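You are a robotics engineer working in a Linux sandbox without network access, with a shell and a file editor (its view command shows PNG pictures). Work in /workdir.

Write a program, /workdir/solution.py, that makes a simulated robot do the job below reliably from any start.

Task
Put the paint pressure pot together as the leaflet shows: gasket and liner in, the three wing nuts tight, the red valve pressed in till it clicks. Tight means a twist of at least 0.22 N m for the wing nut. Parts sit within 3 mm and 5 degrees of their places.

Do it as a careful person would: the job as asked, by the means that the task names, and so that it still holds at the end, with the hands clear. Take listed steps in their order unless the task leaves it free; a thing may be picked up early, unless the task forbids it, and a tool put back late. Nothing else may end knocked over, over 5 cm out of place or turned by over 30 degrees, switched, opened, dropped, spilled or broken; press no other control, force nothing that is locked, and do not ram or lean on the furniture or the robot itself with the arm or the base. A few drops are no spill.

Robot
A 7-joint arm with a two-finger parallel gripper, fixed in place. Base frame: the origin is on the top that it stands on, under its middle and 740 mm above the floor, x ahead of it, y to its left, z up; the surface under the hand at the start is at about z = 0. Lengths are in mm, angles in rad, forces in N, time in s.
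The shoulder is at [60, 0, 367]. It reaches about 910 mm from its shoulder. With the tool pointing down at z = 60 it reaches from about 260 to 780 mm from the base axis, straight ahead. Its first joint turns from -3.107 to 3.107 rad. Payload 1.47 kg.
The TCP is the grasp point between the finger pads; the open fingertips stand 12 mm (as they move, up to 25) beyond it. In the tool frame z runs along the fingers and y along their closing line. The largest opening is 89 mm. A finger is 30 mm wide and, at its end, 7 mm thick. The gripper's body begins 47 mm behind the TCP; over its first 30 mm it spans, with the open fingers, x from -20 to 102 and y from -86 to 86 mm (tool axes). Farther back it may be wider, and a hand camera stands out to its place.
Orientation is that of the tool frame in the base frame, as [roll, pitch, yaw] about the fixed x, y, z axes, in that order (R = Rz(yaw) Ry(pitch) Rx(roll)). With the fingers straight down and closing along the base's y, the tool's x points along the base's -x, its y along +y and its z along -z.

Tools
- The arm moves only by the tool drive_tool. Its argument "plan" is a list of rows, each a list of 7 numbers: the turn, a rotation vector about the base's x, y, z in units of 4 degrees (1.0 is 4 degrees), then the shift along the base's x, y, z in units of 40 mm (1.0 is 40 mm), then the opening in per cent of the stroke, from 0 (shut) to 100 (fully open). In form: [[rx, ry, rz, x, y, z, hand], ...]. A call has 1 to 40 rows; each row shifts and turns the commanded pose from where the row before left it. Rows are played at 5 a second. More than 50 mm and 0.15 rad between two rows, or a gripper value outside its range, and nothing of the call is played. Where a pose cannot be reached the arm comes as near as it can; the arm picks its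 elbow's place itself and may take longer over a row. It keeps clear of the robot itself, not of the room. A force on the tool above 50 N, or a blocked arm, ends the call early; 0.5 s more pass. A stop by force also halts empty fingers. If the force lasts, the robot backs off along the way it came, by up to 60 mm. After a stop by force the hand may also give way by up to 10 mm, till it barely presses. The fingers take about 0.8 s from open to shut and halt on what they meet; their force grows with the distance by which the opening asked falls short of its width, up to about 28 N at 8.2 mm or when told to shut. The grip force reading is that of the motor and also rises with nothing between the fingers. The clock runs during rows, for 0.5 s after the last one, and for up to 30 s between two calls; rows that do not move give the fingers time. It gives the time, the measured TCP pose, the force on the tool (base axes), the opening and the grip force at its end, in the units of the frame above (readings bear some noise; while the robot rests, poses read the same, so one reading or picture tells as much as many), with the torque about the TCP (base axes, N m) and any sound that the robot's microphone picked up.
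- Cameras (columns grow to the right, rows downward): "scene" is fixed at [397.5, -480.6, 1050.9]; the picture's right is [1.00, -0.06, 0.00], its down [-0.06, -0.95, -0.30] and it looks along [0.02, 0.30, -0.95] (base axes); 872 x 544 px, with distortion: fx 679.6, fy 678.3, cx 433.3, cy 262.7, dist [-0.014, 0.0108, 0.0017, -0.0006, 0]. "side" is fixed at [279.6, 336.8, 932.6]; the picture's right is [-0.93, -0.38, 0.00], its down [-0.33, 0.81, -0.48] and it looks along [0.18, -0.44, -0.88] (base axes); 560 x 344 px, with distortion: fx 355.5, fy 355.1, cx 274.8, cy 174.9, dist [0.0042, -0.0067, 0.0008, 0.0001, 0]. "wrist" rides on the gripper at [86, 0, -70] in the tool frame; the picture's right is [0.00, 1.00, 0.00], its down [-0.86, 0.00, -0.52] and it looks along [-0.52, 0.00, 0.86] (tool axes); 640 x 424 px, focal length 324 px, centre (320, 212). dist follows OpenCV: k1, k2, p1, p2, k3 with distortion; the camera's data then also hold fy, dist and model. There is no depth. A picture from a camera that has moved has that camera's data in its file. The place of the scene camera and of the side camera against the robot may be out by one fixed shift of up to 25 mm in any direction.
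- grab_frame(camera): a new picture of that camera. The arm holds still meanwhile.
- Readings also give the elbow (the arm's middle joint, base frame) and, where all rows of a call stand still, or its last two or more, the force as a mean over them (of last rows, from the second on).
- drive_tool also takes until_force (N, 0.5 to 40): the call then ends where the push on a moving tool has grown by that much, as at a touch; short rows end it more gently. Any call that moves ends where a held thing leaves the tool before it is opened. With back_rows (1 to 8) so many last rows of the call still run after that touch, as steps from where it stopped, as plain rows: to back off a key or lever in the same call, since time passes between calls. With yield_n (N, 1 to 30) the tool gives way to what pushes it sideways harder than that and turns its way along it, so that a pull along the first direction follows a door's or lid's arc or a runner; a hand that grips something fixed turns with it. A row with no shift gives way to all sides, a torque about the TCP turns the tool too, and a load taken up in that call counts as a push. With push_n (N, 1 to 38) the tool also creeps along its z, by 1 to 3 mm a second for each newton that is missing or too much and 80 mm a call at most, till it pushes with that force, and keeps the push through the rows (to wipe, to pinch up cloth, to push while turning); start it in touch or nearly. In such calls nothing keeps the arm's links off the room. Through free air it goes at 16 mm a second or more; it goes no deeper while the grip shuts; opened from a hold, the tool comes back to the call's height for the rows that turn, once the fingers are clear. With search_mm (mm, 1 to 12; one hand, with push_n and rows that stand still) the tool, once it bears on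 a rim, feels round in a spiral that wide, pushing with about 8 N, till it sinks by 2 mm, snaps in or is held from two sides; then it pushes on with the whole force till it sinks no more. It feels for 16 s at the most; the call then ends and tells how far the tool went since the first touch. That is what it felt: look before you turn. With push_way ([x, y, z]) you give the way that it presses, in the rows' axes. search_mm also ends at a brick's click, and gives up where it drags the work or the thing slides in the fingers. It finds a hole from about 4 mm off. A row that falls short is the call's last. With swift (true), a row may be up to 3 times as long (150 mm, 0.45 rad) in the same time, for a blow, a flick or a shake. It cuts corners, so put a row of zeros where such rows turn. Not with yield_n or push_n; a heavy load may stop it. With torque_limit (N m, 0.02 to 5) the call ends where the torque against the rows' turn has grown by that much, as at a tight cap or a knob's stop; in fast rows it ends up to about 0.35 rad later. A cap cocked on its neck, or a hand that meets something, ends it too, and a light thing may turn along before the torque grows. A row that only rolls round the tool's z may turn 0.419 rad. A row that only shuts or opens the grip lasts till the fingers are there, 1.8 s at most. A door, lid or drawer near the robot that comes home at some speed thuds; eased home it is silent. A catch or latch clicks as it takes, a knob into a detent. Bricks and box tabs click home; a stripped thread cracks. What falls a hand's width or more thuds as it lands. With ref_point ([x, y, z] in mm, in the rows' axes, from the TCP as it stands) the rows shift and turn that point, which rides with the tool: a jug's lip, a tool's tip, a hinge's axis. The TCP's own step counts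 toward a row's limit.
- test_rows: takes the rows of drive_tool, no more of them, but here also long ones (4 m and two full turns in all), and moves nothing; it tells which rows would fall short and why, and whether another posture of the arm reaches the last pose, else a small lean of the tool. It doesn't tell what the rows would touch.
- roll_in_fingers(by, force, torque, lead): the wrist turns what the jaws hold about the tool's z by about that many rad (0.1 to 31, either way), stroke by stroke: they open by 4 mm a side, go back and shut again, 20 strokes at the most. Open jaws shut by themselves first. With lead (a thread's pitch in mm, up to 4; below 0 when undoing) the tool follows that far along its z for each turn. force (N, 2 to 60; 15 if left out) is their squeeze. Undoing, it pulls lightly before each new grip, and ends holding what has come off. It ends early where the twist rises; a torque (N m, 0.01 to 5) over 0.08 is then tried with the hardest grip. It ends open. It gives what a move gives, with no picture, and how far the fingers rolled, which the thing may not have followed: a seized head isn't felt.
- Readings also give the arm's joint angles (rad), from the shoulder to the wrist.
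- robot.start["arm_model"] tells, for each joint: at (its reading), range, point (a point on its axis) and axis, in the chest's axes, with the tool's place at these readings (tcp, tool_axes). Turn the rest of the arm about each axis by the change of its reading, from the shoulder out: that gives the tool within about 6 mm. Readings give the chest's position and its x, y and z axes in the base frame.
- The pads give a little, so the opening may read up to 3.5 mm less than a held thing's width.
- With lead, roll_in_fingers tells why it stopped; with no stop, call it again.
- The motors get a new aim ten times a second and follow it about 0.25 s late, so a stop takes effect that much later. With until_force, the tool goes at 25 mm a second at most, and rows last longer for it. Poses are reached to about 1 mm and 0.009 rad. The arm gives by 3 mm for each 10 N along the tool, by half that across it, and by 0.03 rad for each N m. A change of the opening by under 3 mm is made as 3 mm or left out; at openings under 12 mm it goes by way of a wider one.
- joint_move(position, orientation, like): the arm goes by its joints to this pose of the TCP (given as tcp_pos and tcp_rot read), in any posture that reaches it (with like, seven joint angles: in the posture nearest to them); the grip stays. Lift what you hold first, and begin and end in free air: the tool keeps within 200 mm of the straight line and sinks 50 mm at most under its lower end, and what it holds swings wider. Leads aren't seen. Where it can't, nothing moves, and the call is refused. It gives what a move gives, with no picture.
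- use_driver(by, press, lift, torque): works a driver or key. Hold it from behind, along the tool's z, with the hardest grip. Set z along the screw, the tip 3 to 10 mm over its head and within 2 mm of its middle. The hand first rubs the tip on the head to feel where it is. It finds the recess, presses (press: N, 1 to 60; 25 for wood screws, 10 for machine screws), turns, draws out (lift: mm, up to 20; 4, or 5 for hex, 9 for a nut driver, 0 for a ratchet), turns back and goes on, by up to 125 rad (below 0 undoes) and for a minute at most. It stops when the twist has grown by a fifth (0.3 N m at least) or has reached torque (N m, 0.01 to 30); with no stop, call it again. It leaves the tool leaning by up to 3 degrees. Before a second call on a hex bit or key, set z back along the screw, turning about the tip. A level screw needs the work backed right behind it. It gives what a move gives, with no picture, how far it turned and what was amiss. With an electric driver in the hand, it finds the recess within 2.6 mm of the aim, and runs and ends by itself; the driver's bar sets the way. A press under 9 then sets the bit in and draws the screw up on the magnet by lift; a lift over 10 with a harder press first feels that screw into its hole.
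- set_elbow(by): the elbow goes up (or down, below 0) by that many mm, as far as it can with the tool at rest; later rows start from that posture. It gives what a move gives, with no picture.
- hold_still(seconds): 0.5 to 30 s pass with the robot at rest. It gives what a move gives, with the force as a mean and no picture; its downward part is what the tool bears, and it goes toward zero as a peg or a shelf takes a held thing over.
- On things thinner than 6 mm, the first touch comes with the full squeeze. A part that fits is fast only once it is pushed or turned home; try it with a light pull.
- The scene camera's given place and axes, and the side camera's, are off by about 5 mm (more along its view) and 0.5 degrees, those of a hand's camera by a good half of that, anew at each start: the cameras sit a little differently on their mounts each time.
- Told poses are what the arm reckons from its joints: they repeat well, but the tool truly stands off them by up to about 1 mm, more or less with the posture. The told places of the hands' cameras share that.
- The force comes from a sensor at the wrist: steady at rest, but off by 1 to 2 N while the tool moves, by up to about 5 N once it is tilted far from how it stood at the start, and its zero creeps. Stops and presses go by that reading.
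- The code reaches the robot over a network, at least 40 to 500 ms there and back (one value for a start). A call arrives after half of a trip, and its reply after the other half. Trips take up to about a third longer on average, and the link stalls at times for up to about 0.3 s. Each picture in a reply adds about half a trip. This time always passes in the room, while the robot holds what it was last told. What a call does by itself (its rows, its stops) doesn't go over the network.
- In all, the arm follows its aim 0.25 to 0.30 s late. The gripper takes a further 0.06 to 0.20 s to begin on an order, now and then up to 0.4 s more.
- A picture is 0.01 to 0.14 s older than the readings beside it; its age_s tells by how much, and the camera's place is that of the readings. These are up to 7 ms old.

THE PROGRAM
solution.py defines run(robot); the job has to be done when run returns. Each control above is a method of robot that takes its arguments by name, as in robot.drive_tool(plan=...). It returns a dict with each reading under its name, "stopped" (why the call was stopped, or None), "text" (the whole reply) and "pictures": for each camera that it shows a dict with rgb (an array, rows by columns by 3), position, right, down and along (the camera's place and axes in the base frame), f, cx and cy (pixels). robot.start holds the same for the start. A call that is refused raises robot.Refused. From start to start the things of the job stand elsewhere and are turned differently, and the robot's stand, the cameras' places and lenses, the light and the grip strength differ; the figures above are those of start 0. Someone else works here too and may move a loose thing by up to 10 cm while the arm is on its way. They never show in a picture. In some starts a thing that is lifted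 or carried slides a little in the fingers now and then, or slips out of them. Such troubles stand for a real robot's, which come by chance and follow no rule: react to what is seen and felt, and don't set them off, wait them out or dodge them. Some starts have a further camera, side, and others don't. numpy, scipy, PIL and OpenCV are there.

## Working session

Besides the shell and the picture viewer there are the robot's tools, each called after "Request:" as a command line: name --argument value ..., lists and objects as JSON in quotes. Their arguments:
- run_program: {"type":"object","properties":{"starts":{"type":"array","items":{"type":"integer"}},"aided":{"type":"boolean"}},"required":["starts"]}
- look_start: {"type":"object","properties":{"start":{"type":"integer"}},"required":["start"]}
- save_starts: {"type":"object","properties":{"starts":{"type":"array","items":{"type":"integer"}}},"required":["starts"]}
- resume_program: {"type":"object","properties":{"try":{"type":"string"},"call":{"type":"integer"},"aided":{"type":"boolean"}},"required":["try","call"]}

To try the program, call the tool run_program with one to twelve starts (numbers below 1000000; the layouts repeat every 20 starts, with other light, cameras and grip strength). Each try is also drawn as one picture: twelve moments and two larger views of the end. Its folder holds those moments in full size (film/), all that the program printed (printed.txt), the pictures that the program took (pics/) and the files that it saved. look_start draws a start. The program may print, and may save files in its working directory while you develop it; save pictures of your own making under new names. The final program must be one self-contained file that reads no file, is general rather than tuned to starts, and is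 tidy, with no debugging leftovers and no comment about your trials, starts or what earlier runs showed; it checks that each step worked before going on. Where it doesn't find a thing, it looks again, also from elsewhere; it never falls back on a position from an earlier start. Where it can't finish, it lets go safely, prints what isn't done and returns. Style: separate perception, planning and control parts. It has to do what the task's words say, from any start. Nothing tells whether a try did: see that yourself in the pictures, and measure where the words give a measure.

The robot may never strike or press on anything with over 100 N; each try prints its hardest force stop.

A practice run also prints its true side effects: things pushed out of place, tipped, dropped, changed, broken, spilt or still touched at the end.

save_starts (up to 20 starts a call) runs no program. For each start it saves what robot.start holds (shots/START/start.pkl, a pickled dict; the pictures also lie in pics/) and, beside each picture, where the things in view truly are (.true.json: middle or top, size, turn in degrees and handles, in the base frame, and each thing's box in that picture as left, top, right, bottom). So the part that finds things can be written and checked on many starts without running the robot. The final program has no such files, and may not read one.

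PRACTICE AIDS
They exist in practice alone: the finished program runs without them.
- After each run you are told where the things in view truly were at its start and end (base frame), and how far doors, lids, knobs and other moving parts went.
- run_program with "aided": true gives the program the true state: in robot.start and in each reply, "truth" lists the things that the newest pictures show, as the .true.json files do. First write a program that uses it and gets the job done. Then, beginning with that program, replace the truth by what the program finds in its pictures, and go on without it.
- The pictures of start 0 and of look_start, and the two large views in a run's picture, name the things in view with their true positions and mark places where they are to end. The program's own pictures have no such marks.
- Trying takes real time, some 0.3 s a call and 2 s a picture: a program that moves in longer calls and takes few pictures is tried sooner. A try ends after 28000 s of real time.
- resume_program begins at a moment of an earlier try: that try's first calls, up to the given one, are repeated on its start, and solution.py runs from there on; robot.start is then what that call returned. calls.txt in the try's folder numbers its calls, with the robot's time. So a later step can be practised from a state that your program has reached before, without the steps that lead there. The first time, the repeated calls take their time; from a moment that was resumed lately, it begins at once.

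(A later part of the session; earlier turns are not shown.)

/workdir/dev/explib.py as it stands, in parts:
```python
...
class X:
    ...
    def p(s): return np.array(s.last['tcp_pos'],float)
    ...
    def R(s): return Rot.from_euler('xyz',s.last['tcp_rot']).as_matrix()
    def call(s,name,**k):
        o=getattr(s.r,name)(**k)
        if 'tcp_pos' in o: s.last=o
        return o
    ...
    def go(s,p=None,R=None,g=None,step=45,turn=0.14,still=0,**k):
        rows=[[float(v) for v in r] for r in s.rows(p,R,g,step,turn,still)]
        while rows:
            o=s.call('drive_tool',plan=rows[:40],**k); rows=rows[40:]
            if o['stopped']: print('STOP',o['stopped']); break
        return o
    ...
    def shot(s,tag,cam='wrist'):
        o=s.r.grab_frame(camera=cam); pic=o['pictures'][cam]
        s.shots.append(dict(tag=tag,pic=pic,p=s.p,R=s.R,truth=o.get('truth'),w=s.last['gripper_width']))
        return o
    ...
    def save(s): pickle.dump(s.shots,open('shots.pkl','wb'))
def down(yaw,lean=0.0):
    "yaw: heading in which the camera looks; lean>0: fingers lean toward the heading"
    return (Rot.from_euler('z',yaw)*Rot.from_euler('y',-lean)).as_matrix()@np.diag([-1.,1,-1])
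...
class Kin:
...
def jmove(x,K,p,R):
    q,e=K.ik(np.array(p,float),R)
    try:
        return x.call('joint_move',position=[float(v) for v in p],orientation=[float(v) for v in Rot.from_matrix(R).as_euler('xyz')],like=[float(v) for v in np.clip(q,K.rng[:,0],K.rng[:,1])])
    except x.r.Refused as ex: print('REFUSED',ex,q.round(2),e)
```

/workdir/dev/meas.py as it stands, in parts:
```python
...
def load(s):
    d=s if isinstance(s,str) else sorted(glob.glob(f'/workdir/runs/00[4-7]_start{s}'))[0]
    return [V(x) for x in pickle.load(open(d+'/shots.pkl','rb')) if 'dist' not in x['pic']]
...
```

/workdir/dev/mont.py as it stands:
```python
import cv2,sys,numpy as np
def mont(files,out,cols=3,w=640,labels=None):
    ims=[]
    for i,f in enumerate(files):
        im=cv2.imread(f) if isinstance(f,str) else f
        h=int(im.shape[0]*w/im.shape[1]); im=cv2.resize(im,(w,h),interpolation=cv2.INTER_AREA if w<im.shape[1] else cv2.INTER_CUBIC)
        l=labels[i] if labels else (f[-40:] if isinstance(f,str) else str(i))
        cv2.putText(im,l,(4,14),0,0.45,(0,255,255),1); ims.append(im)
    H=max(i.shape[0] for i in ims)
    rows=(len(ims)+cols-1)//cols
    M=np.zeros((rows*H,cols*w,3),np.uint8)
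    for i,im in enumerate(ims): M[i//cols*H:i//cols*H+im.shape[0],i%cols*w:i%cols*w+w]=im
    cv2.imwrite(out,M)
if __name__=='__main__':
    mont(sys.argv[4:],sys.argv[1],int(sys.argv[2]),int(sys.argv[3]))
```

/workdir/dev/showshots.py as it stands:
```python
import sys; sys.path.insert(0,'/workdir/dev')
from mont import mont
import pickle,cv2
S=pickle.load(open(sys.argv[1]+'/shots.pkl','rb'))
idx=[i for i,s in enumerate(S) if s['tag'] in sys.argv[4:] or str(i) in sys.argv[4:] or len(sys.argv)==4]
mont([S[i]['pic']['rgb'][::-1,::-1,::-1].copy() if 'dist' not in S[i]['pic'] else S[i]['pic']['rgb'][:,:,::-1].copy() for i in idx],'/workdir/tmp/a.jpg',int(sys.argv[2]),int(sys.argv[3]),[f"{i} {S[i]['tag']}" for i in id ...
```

```bash
cd /workdir; cat dev/explib.py > solution.py; cat >> solution.py <<'E'
def run(robot):
    np.set_printoptions(suppress=True)
    x=X(robot); rad=np.radians; K=Kin(robot.start); rng=np.random.default_rng(0)
    cp=np.array([520.,-180,250]); cR=down(rad(160)); jmove(x,K,cp,cR)
    def sh(t): print(t,x.last['time_s'],(x.p-cp).round(1),(Rot.from_matrix(x.R@cR.T).as_rotvec()*1000).round(0),x.last['joint angles'][2],x.last['joint angles'][6],x.last['stopped'] or '')
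    def rel(t,d=(0,0,0),rv=(0,0,0),**k):
        nonlocal cp,cR
        cp=cp+np.array(d); cR=Rot.from_rotvec(rv).as_matrix()@cR; x.rel(d,rv,**k); sh(t)
    sh('jm'); rel('still'); rel('grip',g=50); x.call('hold_still',seconds=1); sh('hold')
    for i in range(8): rel('x.2',[0.2,0,0])
    for i in range(4): rel('z1',[0,0,-1])
    for i in range(4): rel('z10',[0,0,10*(-1)**i])
    rel('still',n=3)
    for i in range(3): rel('rz.004',rv=[0,0,0.004])
    for i in range(3): rel('rz.05',rv=[0,0,0.05])
    rel('rz',rv=[0,0,np.pi/2],n=5)
    for i in range(6): rel('rzpi',rv=[0,0,-np.pi*(-1)**i],n=8)
    rel('still',n=2)
    rel('uf',[0,0,-10],n=3,until_force=5); rel('uf',[0,0,-10],n=10,until_force=5)
    rel('yield',rv=[0,0,-1],n=8,yield_n=3); rel('still'); rel('z',[0,0,5])
    x.call('joint_move',position=cp.tolist(),orientation=Rot.from_matrix(cR).as_euler('xyz').tolist(),like=x.last['joint angles']); sh('jm')
    x.call('set_elbow',by=50); sh('elbow')
    print(robot.test_rows(plan=[[0,0,0,-8,0,-3,50],[0,0,0,8,0,3,50]]))
    print(robot.test_rows(plan=[[0,0,0,-1,0,-1,50]]))
    F=np.array([robot.hold_still(seconds=0.5)['moment']+robot.hold_still(seconds=0.5)['mean force'] for i in range(12)]); print(F.mean(0).round(3),F.std(0).round(3))
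E
```

```text
(no output)
```

Request:
run_program --starts '[0]' --aided true

```text
start 0: the program ran to its end; ended at 79 s after 68 calls; force stops 0; side effects: none; picture: runs/012_start0/film.png
truly, at the start (base frame, mm): blue pressure pot middle [475.0, -151.0, 68.0], turned -3.0 degrees; black gasket middle [283.0, 136.0, 20.0], turned -57.0 degrees; white liner cup middle [305.0, -96.0, 46.0], turned 152.0 degrees; pot lid middle [713.0, -247.0, 70.0], turned -32.0 degrees; red relief valve middle [568.0, -270.0, 20.0], turned 96.0 degrees; wing nut middle [779.0, -321.0, 20.0], turned 147.0 degrees; wing nut middle [643.0, -335.0, 20.0], turned -160.0 degrees; wing nut middle [704.0, -386.0, 20.0], turned 33.0 degrees; paint pot leaflet middle [732.0, 47.0, 133.0], turned -50.0 degrees
truly, at the end (base frame, mm): blue pressure pot middle [475.0, -151.0, 68.0], turned -3.0 degrees; black gasket middle [283.0, 136.0, 20.0], turned -57.0 degrees; white liner cup middle [305.0, -96.0, 46.0], turned 152.0 degrees; pot lid middle [713.0, -247.0, 70.0], turned -32.0 degrees; red relief valve middle [568.0, -270.0, 20.0], turned 96.0 degrees; wing nut middle [779.0, -321.0, 20.0], turned 147.0 degrees; wing nut middle [643.0, -335.0, 20.0], turned -160.0 degrees; wing nut middle [704.0, -386.0, 20.0], turned 33.0 degrees; lid board middle [687.0, -288.0, 39.0], turned -32.0 degrees; paint pot leaflet middle [732.0, 47.0, 133.0], turned -50.0 degrees
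, 116.0], 'yaw': -32.0, 'tilt': 0, 'foot_top_z': [12.0, 128.0]}, {'name': 'red relief valve', 'centre': [568.0, -270.0, 20.0], 'size': [20.0, 20.0, 40.0], 'yaw': 96.0, 'tilt': 0, 'foot_top_z': [0.0, 40.0]}, {'name': 'wing nut', 'centre': [779.0, -321.0, 20.0], 'size': [37.0, 18.0, 23.0], 'yaw': 147.0, 'tilt': 0, 'foot_top_z': [8.0, 31.0]}, {'name': 'wing nut', 'centre': [643.0, -335.0, 20.0], 'size': [37.0, 18.0, 23.0], 'yaw': -160.0, 'tilt': 0, 'foot_top_z': [8.0, 31.0]}, {'name': 'wing nut', 'centre': [704.0, -386.0, 20.0], 'size': [37.0, 18.0, 23.0], 'yaw': 33.0, 'tilt': 0, 'foot_top_z': [8.0, 31.0]}, {'name': 'lid board', 'centre': [687.0, -288.0, 39.0], 'size': [200.0, 220.0, 78.0], 'yaw': -32.0, 'tilt': 0, 'foot_top_z': [0.0, 78.0]}, {'name': 'paint pot leaflet', 'centre': [732.0, 47.0, 133.0], 'size': [420.0, 193.0, 265.0], 'yaw': -50.0, 'tilt': 0, 'foot_top_z': [0.0, 265.0]}], 'pictures': {}}
{'stopped': None, 'text': 'every row is in reach', 'every row is in reach': '', 'truth': [{'name': 'blue pressure pot', 'centre': [475.0, -151.0, 68.0], 'size': [144.0, 144.0, 136.0], 'yaw': -3.0, 'tilt': 0, 'foot_top_z': [0.0, 136.0]}, {'name': 'black gasket', 'centre': [283.0, 136.0, 20.0], 'size': [96.0, 96.0, 5.0], 'yaw': -57.0, 'tilt': 0, 'foot_top_z': [17.0, 22.0]}, {'name': 'white liner cup', 'centre': [305.0, -96.0, 46.0], 'size': [58.0, 58.0, 91.0], 'yaw': 152.0, 'tilt': 0, 'foot_top_z': [0.0, 91.0]}, {'name': 'pot lid', 'centre': [713.0, -247.0, 70.0], 'size': [121.0, 116.0, 116.0], 'yaw': -32.0, 'tilt': 0, 'foot_top_z': [12.0, 128.0]}, {'name': 'red relief valve', 'centre': [568.0, -270.0, 20.0], 'size': [20.0, 20.0, 40.0], 'yaw': 96.0, 'tilt': 0, 'foot_top_z': [0.0, 40.0]}, {'name': 'wing nut', 'centre': [779.0, -321.0, 20.0], 'size': [37.0, 18.0, 23.0], 'yaw': 147.0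, 'tilt': 0, 'foot_top_z': [8.0, 31.0]}, {'name': 'wing nut', 'centre': [643.0, -335.0, 20.0], 'size': [37.0, 18.0, 23.0], 'yaw': -160.0, 'tilt': 0, 'foot_top_z': [8.0, 31.0]}, {'name': 'wing nut', 'centre': [704.0, -386.0, 20.0], 'size': [37.0, 18.0, 23.0], 'yaw': 33.0, 'tilt': 0, 'foot_top_z': [8.0, 31.0]}, {'name': 'lid board', 'centre': [687.0, -288.0, 39.0], 'size': [200.0, 220.0, 78.0], 'yaw': -32.0, 'tilt': 0, 'foot_top_z': [0.0, 78.0]}, {'name': 'paint pot leaflet', 'centre': [732.0, 47.0, 133.0], 'size': [420.0, 193.0, 265.0], 'yaw': -50.0, 'tilt': 0, 'foot_top_z': [0.0, 265.0]}], 'pictures': {}}
[ 0.016 -0.036 -0.005 -0.282 -0.131 -0.329] [0.01  0.01  0.005 0.023 0.055 0.039]
```

```bash
cd /workdir; head -22 runs/012_start0/printed.txt
```

```text
jm 3.4 [ 0.5  0.2 -0.3] [ 2.  1. -2.] 0.079 -0.01 
still 4.2 [0.4 0.5 0.2] [ 2.  1. -2.] 0.079 -0.01 
grip 5.7 [ 0.5 -0.2  0.2] [ 1. -1. -2.] 0.079 -0.012 
hold 7.2 [ 0.4 -0.2  0.2] [ 1. -1. -2.] 0.079 -0.012 
x.2 8.1 [ 0.3 -0.2  0.2] [ 1. -1. -2.] 0.079 -0.012 
x.2 8.9 [-0.  -0.2  0.2] [ 1. -1. -2.] 0.079 -0.012 
x.2 9.7 [-0.2 -0.2  0.2] [ 1. -1. -2.] 0.079 -0.012 
x.2 10.5 [-0.4 -0.2  0.2] [ 1. -1. -2.] 0.079 -0.012 
x.2 11.4 [ 0.2 -0.3  0.1] [ 2.  1. -2.] 0.079 -0.01 
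x.2 12.2 [-0.  -0.5  0.1] [ 1. -1. -2.] -0.014 -0.026 
x.2 13.0 [-0.2 -0.3  0.1] [ 1. -1. -2.] -0.012 -0.026 
x.2 13.9 [-0.4 -0.3  0.1] [ 1. -1. -2.] -0.012 -0.026 
z1 14.7 [-0.4 -0.3  0.2] [ 2.  1. -2.] -0.012 -0.026 
z1 15.5 [-0.4 -0.3 -0.2] [ 2.  1. -2.] -0.012 -0.026 
z1 16.3 [-0.3 -0.2 -0.1] [ 2.  1. -2.] -0.012 -0.026 
z1 17.1 [-0.5 -0.3 -0.3] [ 2.  1. -2.] -0.012 -0.026 
z10 18.0 [0.1 0.  0.3] [ 1. -1. -2.] -0.012 -0.024 
z10 18.8 [-0.3 -0.2  0.2] [ 2.  1. -2.] -0.014 -0.026 
z10 19.6 [ 0.1 -0.3  0.2] [ 1. -1. -2.] -0.014 -0.024 
z10 20.4 [-0.3 -0.1  0.3] [ 2.  1. -2.] -0.014 -0.026 
still 21.7 [-0.4  0.2  0.2] [ 1. -1. -2.] -0.014 -0.026 
rz.004 22.5 [-0.4  0.2  0.1] [ 1. -1. -6.] -0.014 -0.026 
```

```bash
cd /workdir; tail -n +23 runs/012_start0/printed.txt | cut -c1-520 | head -21
```

```text
rz.004 23.3 [-0.4  0.2  0.1] [ 2. -1.  1.] -0.014 -0.035 
rz.004 24.4 [-0.4  0.2  0.1] [ 2. -1. -5.] -0.014 -0.033 
rz.05 25.2 [-0.4  0.3  0. ] [ 2. -0. -1.] -0.009 -0.086 
rz.05 26.0 [-0.4  0.3  0. ] [ 2. -0.  1.] -0.005 -0.138 
rz.05 26.9 [-0.4  0.2 -0.1] [ 2. -0. -2.] -0.002 -0.185 
rz 28.5 [-0.   0.4 -0.1] [0. 0. 2.] 0.117 -1.737 
rzpi 30.7 [0.1 0.7 0.1] [ 4. -2. -1.] -0.162 1.358 
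rzpi 33.0 [-0.2 -0.4 -0.4] [-2. -0.  0.] 0.08 -1.742 
rzpi 35.2 [ 0.3  0.  -0.3] [-4. -1. -1.] -0.197 1.36 
rzpi 37.4 [-0.1 -0.4 -0.4] [-3. -3.  0.] 0.051 -1.747 
rzpi 39.6 [-0.3  0.  -0.7] [ 2. -1. -7.] -0.15 1.365 
rzpi 41.9 [0.1 0.2 0.1] [-3. -3.  5.] 0.093 -1.745 
still 42.9 [0.1 0.1 0. ] [-2. -1.  0.] 0.093 -1.74 
uf 44.1 [ 0.1  0.  -0.2] [-2. -1.  0.] 0.091 -1.738 
uf 46.8 [ 0.2 -0.1 -0.2] [-2. -1.  0.] 0.091 -1.737 
yield 49.0 [ 0.2 -0.4 -0.4] [-1. -1. -5.] -0.014 -0.752 
still 49.8 [ 0.2 -0.3 -0.4] [-1. -1. -2.] -0.012 -0.756 
z 50.6 [-0.2 -0.1  0.2] [-1. -1. -2.] -0.012 -0.756 
jm 51.5 [-0.3 -0.1  0. ] [-1. -1. -2.] -0.012 -0.756 
elbow 52.4 [-0.3 -0.1  0. ] [-1. -1. -2.] -0.012 -0.756 
{'stopped': None, 'text': 'every row is in reach', 'every row is in reach': '', 'truth': [{'name': 'blue pressure pot', 'centre': [475.0, -151.0, 68.0], 'size': [144.0, 144.0, 136.0], 'yaw': -3.0, 'tilt': 0, 'foot_top_z': [0.0, 136.0]}, {'name': 'black gasket', 'centre': [283.0, 136.0, 20.0], 'size': [96.0, 96.0, 5.0], 'yaw': -57.0, 'tilt': 0, 'foot_top_z': [17.0, 22.0]}, {'name': 'white liner cup', 'centre': [305.0, -96.0, 46.0], 'size': [58.0, 58.0, 91.0], 'yaw': 152.0, 'tilt': 0, 'foot_top_z': [0.0, 91.0]}, {'na
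```

```bash
cd /workdir; cat dev/explib.py > solution.py; cat >> solution.py <<'E'
def run(robot):
    np.set_printoptions(suppress=True)
    x=X(robot); rad=np.radians; x.g=55; K=Kin(pickle.load(open('/workdir/shots/0/start.pkl','rb')))
    def tru(n,cam='wrist'):
        o=x.shot(n,cam); print('  TRUE',[(t['centre'],t['yaw'],t['foot_top_z']) for t in o['truth'] if t['name'].endswith((n,'pot')) and t['centre'][2]>50])
    def sh(t): o=x.last; print(t,o['time_s'],o['tcp_pos'],o['tcp_rot'][2],o['ft_force'],o['moment'][2],o['gripper_width'],o['joint angles'][2],(o['stopped'] or '')[:50],[l for l in o['text'].split('\n') if 'sound' in l or 'heard' in l])
    pot=np.array([473.95,-150.87,0]); st=pot+58*np.array([np.cos(rad(-33.4)),np.sin(rad(-33.4)),0])+[0.4,-0.3,0]
    n=np.array([643.2,-335,0]); R=down(rad(20)); x.go(x.p+[0,0,20]); jmove(x,K,n+[0,0,200],R); x.rel([0,0,-163.5],n=5,g=40); x.rel(g=0,still=2); x.rel([0,0,160],n=6)
    jmove(x,K,st+[0,0,190],down(rad(-22-90))); sh('over'); x.rel([0,0,-22],n=2); tru('nut')
    x.rel([0,0,-20],n=10,until_force=3); sh('touch'); tru('nut')
    for i in range(14):
        o=x.rel([0,0,-0.625],[0,0,-np.pi],n=12,torque_limit=0.15); sh('turn')
        if o['stopped']: break
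        if i%3==0: tru('nut')
        x.rel(g=55); x.rel([0,0,146.5-x.p[2] if i==0 else 0.625],[0,0,np.pi],n=8); x.rel(g=0)
    tru('nut')
    for i in range(16):
        x.rel(rv=[0,0,-0.07],n=2,still=2); sh('tight')
        if i%4==3: tru('nut')
        if x.last['moment'][2]>0.5: break
    x.save()
E
```

```text
(no output)
```

Request:
resume_program --try "008_start0" --call 68 --aided true

```text
start 0: the program ran to its end; ended at 169 s after 63 calls; force stops 0; side effects: pot lid is still touched; pot nut is still touched; picture: runs/013_start0/film.png
truly, at the start (base frame, mm): blue pressure pot middle [475.0, -151.0, 68.0], turned -3.0 degrees; black gasket middle [283.0, 136.0, 20.0], turned -57.0 degrees; white liner cup middle [305.0, -96.0, 46.0], turned 152.0 degrees; pot lid middle [713.0, -247.0, 70.0], turned -32.0 degrees; red relief valve middle [568.0, -270.0, 20.0], turned 96.0 degrees; wing nut middle [779.0, -321.0, 20.0], turned 147.0 degrees; wing nut middle [643.0, -335.0, 20.0], turned -160.0 degrees; wing nut middle [704.0, -386.0, 20.0], turned 33.0 degrees; paint pot leaflet middle [732.0, 47.0, 133.0], turned -50.0 degrees
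truly, at the end (base frame, mm): blue pressure pot middle [475.0, -151.0, 68.0], turned -3.0 degrees; black gasket middle [475.0, -151.0, 95.0], turned -62.0 degrees; pot lid middle [475.0, -141.0, 90.0], turned -3.0 degrees; red relief valve middle [568.0, -270.0, 20.0], turned 96.0 degrees; wing nut middle [779.0, -321.0, 20.0], turned 147.0 degrees; wing nut middle [523.0, -183.0, 133.0], turned 26.0 degrees; wing nut middle [704.0, -386.0, 20.0], turned 33.0 degrees; lid board middle [688.0, -288.0, 39.0], turned -32.0 degrees; paint pot leaflet middle [732.0, 47.0, 133.0], turned -50.0 degrees; gasket board middle [321.0, 161.0, 9.0], turned -57.0 degrees
2.4, 145.5] -1.962 [-0.1, 3.2, -0.4] 0.03 18.0 -0.469  []
turn 111.5 [523.4, -182.2, 145.2] -1.96 [0.1, 2.9, -0.3] 0.03 18.0 -0.459  []
  TRUE [([475.0, -151.0, 68.0], -3.0, [0.0, 136.0]), ([523.0, -183.0, 135.0], 67.0, [124.0, 147.0])]
turn 119.4 [523.3, -182.8, 144.8] -1.956 [-0.2, 0.3, -0.2] 0.0 18.0 -0.489  []
turn 127.3 [523.4, -182.7, 144.2] -1.956 [0.2, 0.5, -0.1] -0.01 18.0 -0.469  []
turn 135.3 [523.1, -182.7, 144.4] -1.96 [-1.4, 2.1, 3.0] 0.03 18.0 -0.459  []
  TRUE [([475.0, -151.0, 68.0], -3.0, [0.0, 136.0]), ([523.0, -183.0, 133.0], -114.0, [122.0, 145.0])]
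turn 144.7 [523.3, -182.6, 143.7] -1.533 [0.3, 0.2, -0.1] -0.05 18.0 -0.377 stopped in row 12: the torque grew by the amount a []
  TRUE [([475.0, -151.0, 68.0], -3.0, [0.0, 136.0]), ([523.0, -183.0, 133.0], 90.0, [121.0, 144.0])]
tight 146.2 [523.3, -182.6, 143.7] -1.599 [0.3, -0.2, -0.3] 0.05 18.0 -0.387  []
tight 147.7 [523.3, -182.6, 143.7] -1.663 [0.4, 0.1, 0.0] 0.07 18.0 -0.4  []
tight 149.1 [523.3, -182.7, 143.6] -1.74 [0.0, -0.6, -0.4] 0.06 18.0 -0.412  []
tight 150.8 [523.3, -182.7, 143.6] -1.805 [0.1, -0.1, -0.6] 0.06 18.0 -0.424  []
  TRUE [([475.0, -151.0, 68.0], -3.0, [0.0, 136.0]), ([523.0, -183.0, 133.0], 75.0, [121.0, 144.0])]
tight 152.3 [523.3, -182.7, 143.6] -1.878 [0.3, -0.2, -0.3] 0.05 18.0 -0.436  []
tight 153.7 [523.3, -182.7, 143.6] -1.951 [0.2, -0.5, -0.5] 0.05 18.0 -0.45  []
tight 155.3 [523.3, -182.7, 143.6] -2.019 [-0.2, -0.2, -0.2] 0.06 18.0 -0.463  []
tight 156.7 [523.3, -182.7, 143.6] -2.086 [-0.3, -0.2, -0.2] 0.08 18.0 -0.473  []
  TRUE [([475.0, -151.0, 68.0], -3.0, [0.0, 136.0]), ([523.0, -183.0, 133.0], 59.0, [121.0, 144.0])]
tight 158.3 [523.4, -182.7, 143.6] -2.161 [0.3, -0.7, -0.4] 0.09 18.0 -0.487  []
tight 159.7 [523.4, -182.8, 143.6] -2.225 [0.0, -0.2, -0.4] 0.09 18.0 -0.497  []
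tight 161.1 [523.4, -182.8, 143.6] -2.293 [0.2, -0.5, -0.4] 0.1 18.0 -0.51  []
tight 162.5 [523.4, -182.8, 143.6] -2.363 [0.6, -0.5, 0.0] 0.09 18.0 -0.522  []
  TRUE [([475.0, -151.0, 68.0], -3.0, [0.0, 136.0]), ([523.0, -183.0, 133.0], 43.0, [121.0, 144.0])]
tight 164.2 [523.4, -182.8, 143.6] -2.438 [0.2, -0.5, -0.3] 0.02 18.0 -0.536  []
tight 165.6 [523.4, -182.8, 143.6] -2.508 [0.3, -0.1, -0.3] 0.11 18.0 -0.548  []
tight 167.1 [523.4, -182.9, 143.6] -2.579 [0.0, 0.1, -0.3] 0.1 18.0 -0.562  []
tight 168.5 [523.4, -182.9, 143.6] -2.649 [-0.2, -0.3, -0.6] 0.09 18.0 -0.574  []
  TRUE [([475.0, -151.0, 68.0], -3.0, [0.0, 136.0]), ([523.0, -183.0, 133.0], 26.0, [121.0, 144.0])]
```

```bash
cd /workdir; head -22 runs/013_start0/printed.txt;  python3 dev/showshots.py runs/013_start0 4 480 0 1 2 3 4 5 6 7
```

```text
over 80.4 [523.0, -183.3, 190.3] 1.183 [-0.2, -0.3, -0.7] -0.01 18.0 0.01  []
  TRUE [([475.0, -151.0, 68.0], -3.0, [0.0, 136.0]), ([523.0, -183.0, 151.0], 68.0, [140.0, 163.0])]
touch 83.8 [523.1, -183.0, 154.9] 1.182 [0.8, -0.4, -0.8] 0.0 18.0 0.01 stopped in row 8: the force on the tool changed by []
  TRUE [([475.0, -151.0, 68.0], -3.0, [0.0, 136.0]), ([523.0, -183.0, 138.0], 68.0, [126.0, 149.0])]
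turn 87.0 [523.3, -182.5, 154.4] -1.955 [-0.1, 3.2, 0.1] 0.03 18.0 -0.503  []
  TRUE [([475.0, -151.0, 68.0], -3.0, [0.0, 136.0]), ([523.0, -183.0, 137.0], -112.0, [126.0, 149.0])]
turn 95.0 [523.3, -182.4, 146.2] -1.955 [-1.5, 2.5, 3.2] 0.03 18.0 -0.487  []
turn 103.5 [523.4, -182.4, 145.5] -1.962 [-0.1, 3.2, -0.4] 0.03 18.0 -0.469  []
turn 111.5 [523.4, -182.2, 145.2] -1.96 [0.1, 2.9, -0.3] 0.03 18.0 -0.459  []
  TRUE [([475.0, -151.0, 68.0], -3.0, [0.0, 136.0]), ([523.0, -183.0, 135.0], 67.0, [124.0, 147.0])]
turn 119.4 [523.3, -182.8, 144.8] -1.956 [-0.2, 0.3, -0.2] 0.0 18.0 -0.489  []
turn 127.3 [523.4, -182.7, 144.2] -1.956 [0.2, 0.5, -0.1] -0.01 18.0 -0.469  []
turn 135.3 [523.1, -182.7, 144.4] -1.96 [-1.4, 2.1, 3.0] 0.03 18.0 -0.459  []
  TRUE [([475.0, -151.0, 68.0], -3.0, [0.0, 136.0]), ([523.0, -183.0, 133.0], -114.0, [122.0, 145.0])]
turn 144.7 [523.3, -182.6, 143.7] -1.533 [0.3, 0.2, -0.1] -0.05 18.0 -0.377 stopped in row 12: the torque grew by the amount a []
  TRUE [([475.0, -151.0, 68.0], -3.0, [0.0, 136.0]), ([523.0, -183.0, 133.0], 90.0, [121.0, 144.0])]
tight 146.2 [523.3, -182.6, 143.7] -1.599 [0.3, -0.2, -0.3] 0.05 18.0 -0.387  []
tight 147.7 [523.3, -182.6, 143.7] -1.663 [0.4, 0.1, 0.0] 0.07 18.0 -0.4  []
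tight 149.1 [523.3, -182.7, 143.6] -1.74 [0.0, -0.6, -0.4] 0.06 18.0 -0.412  []
tight 150.8 [523.3, -182.7, 143.6] -1.805 [0.1, -0.1, -0.6] 0.06 18.0 -0.424  []
  TRUE [([475.0, -151.0, 68.0], -3.0, [0.0, 136.0]), ([523.0, -183.0, 133.0], 75.0, [121.0, 144.0])]
tight 152.3 [523.3, -182.7, 143.6] -1.878 [0.3, -0.2, -0.3] 0.05 18.0 -0.436  []
```

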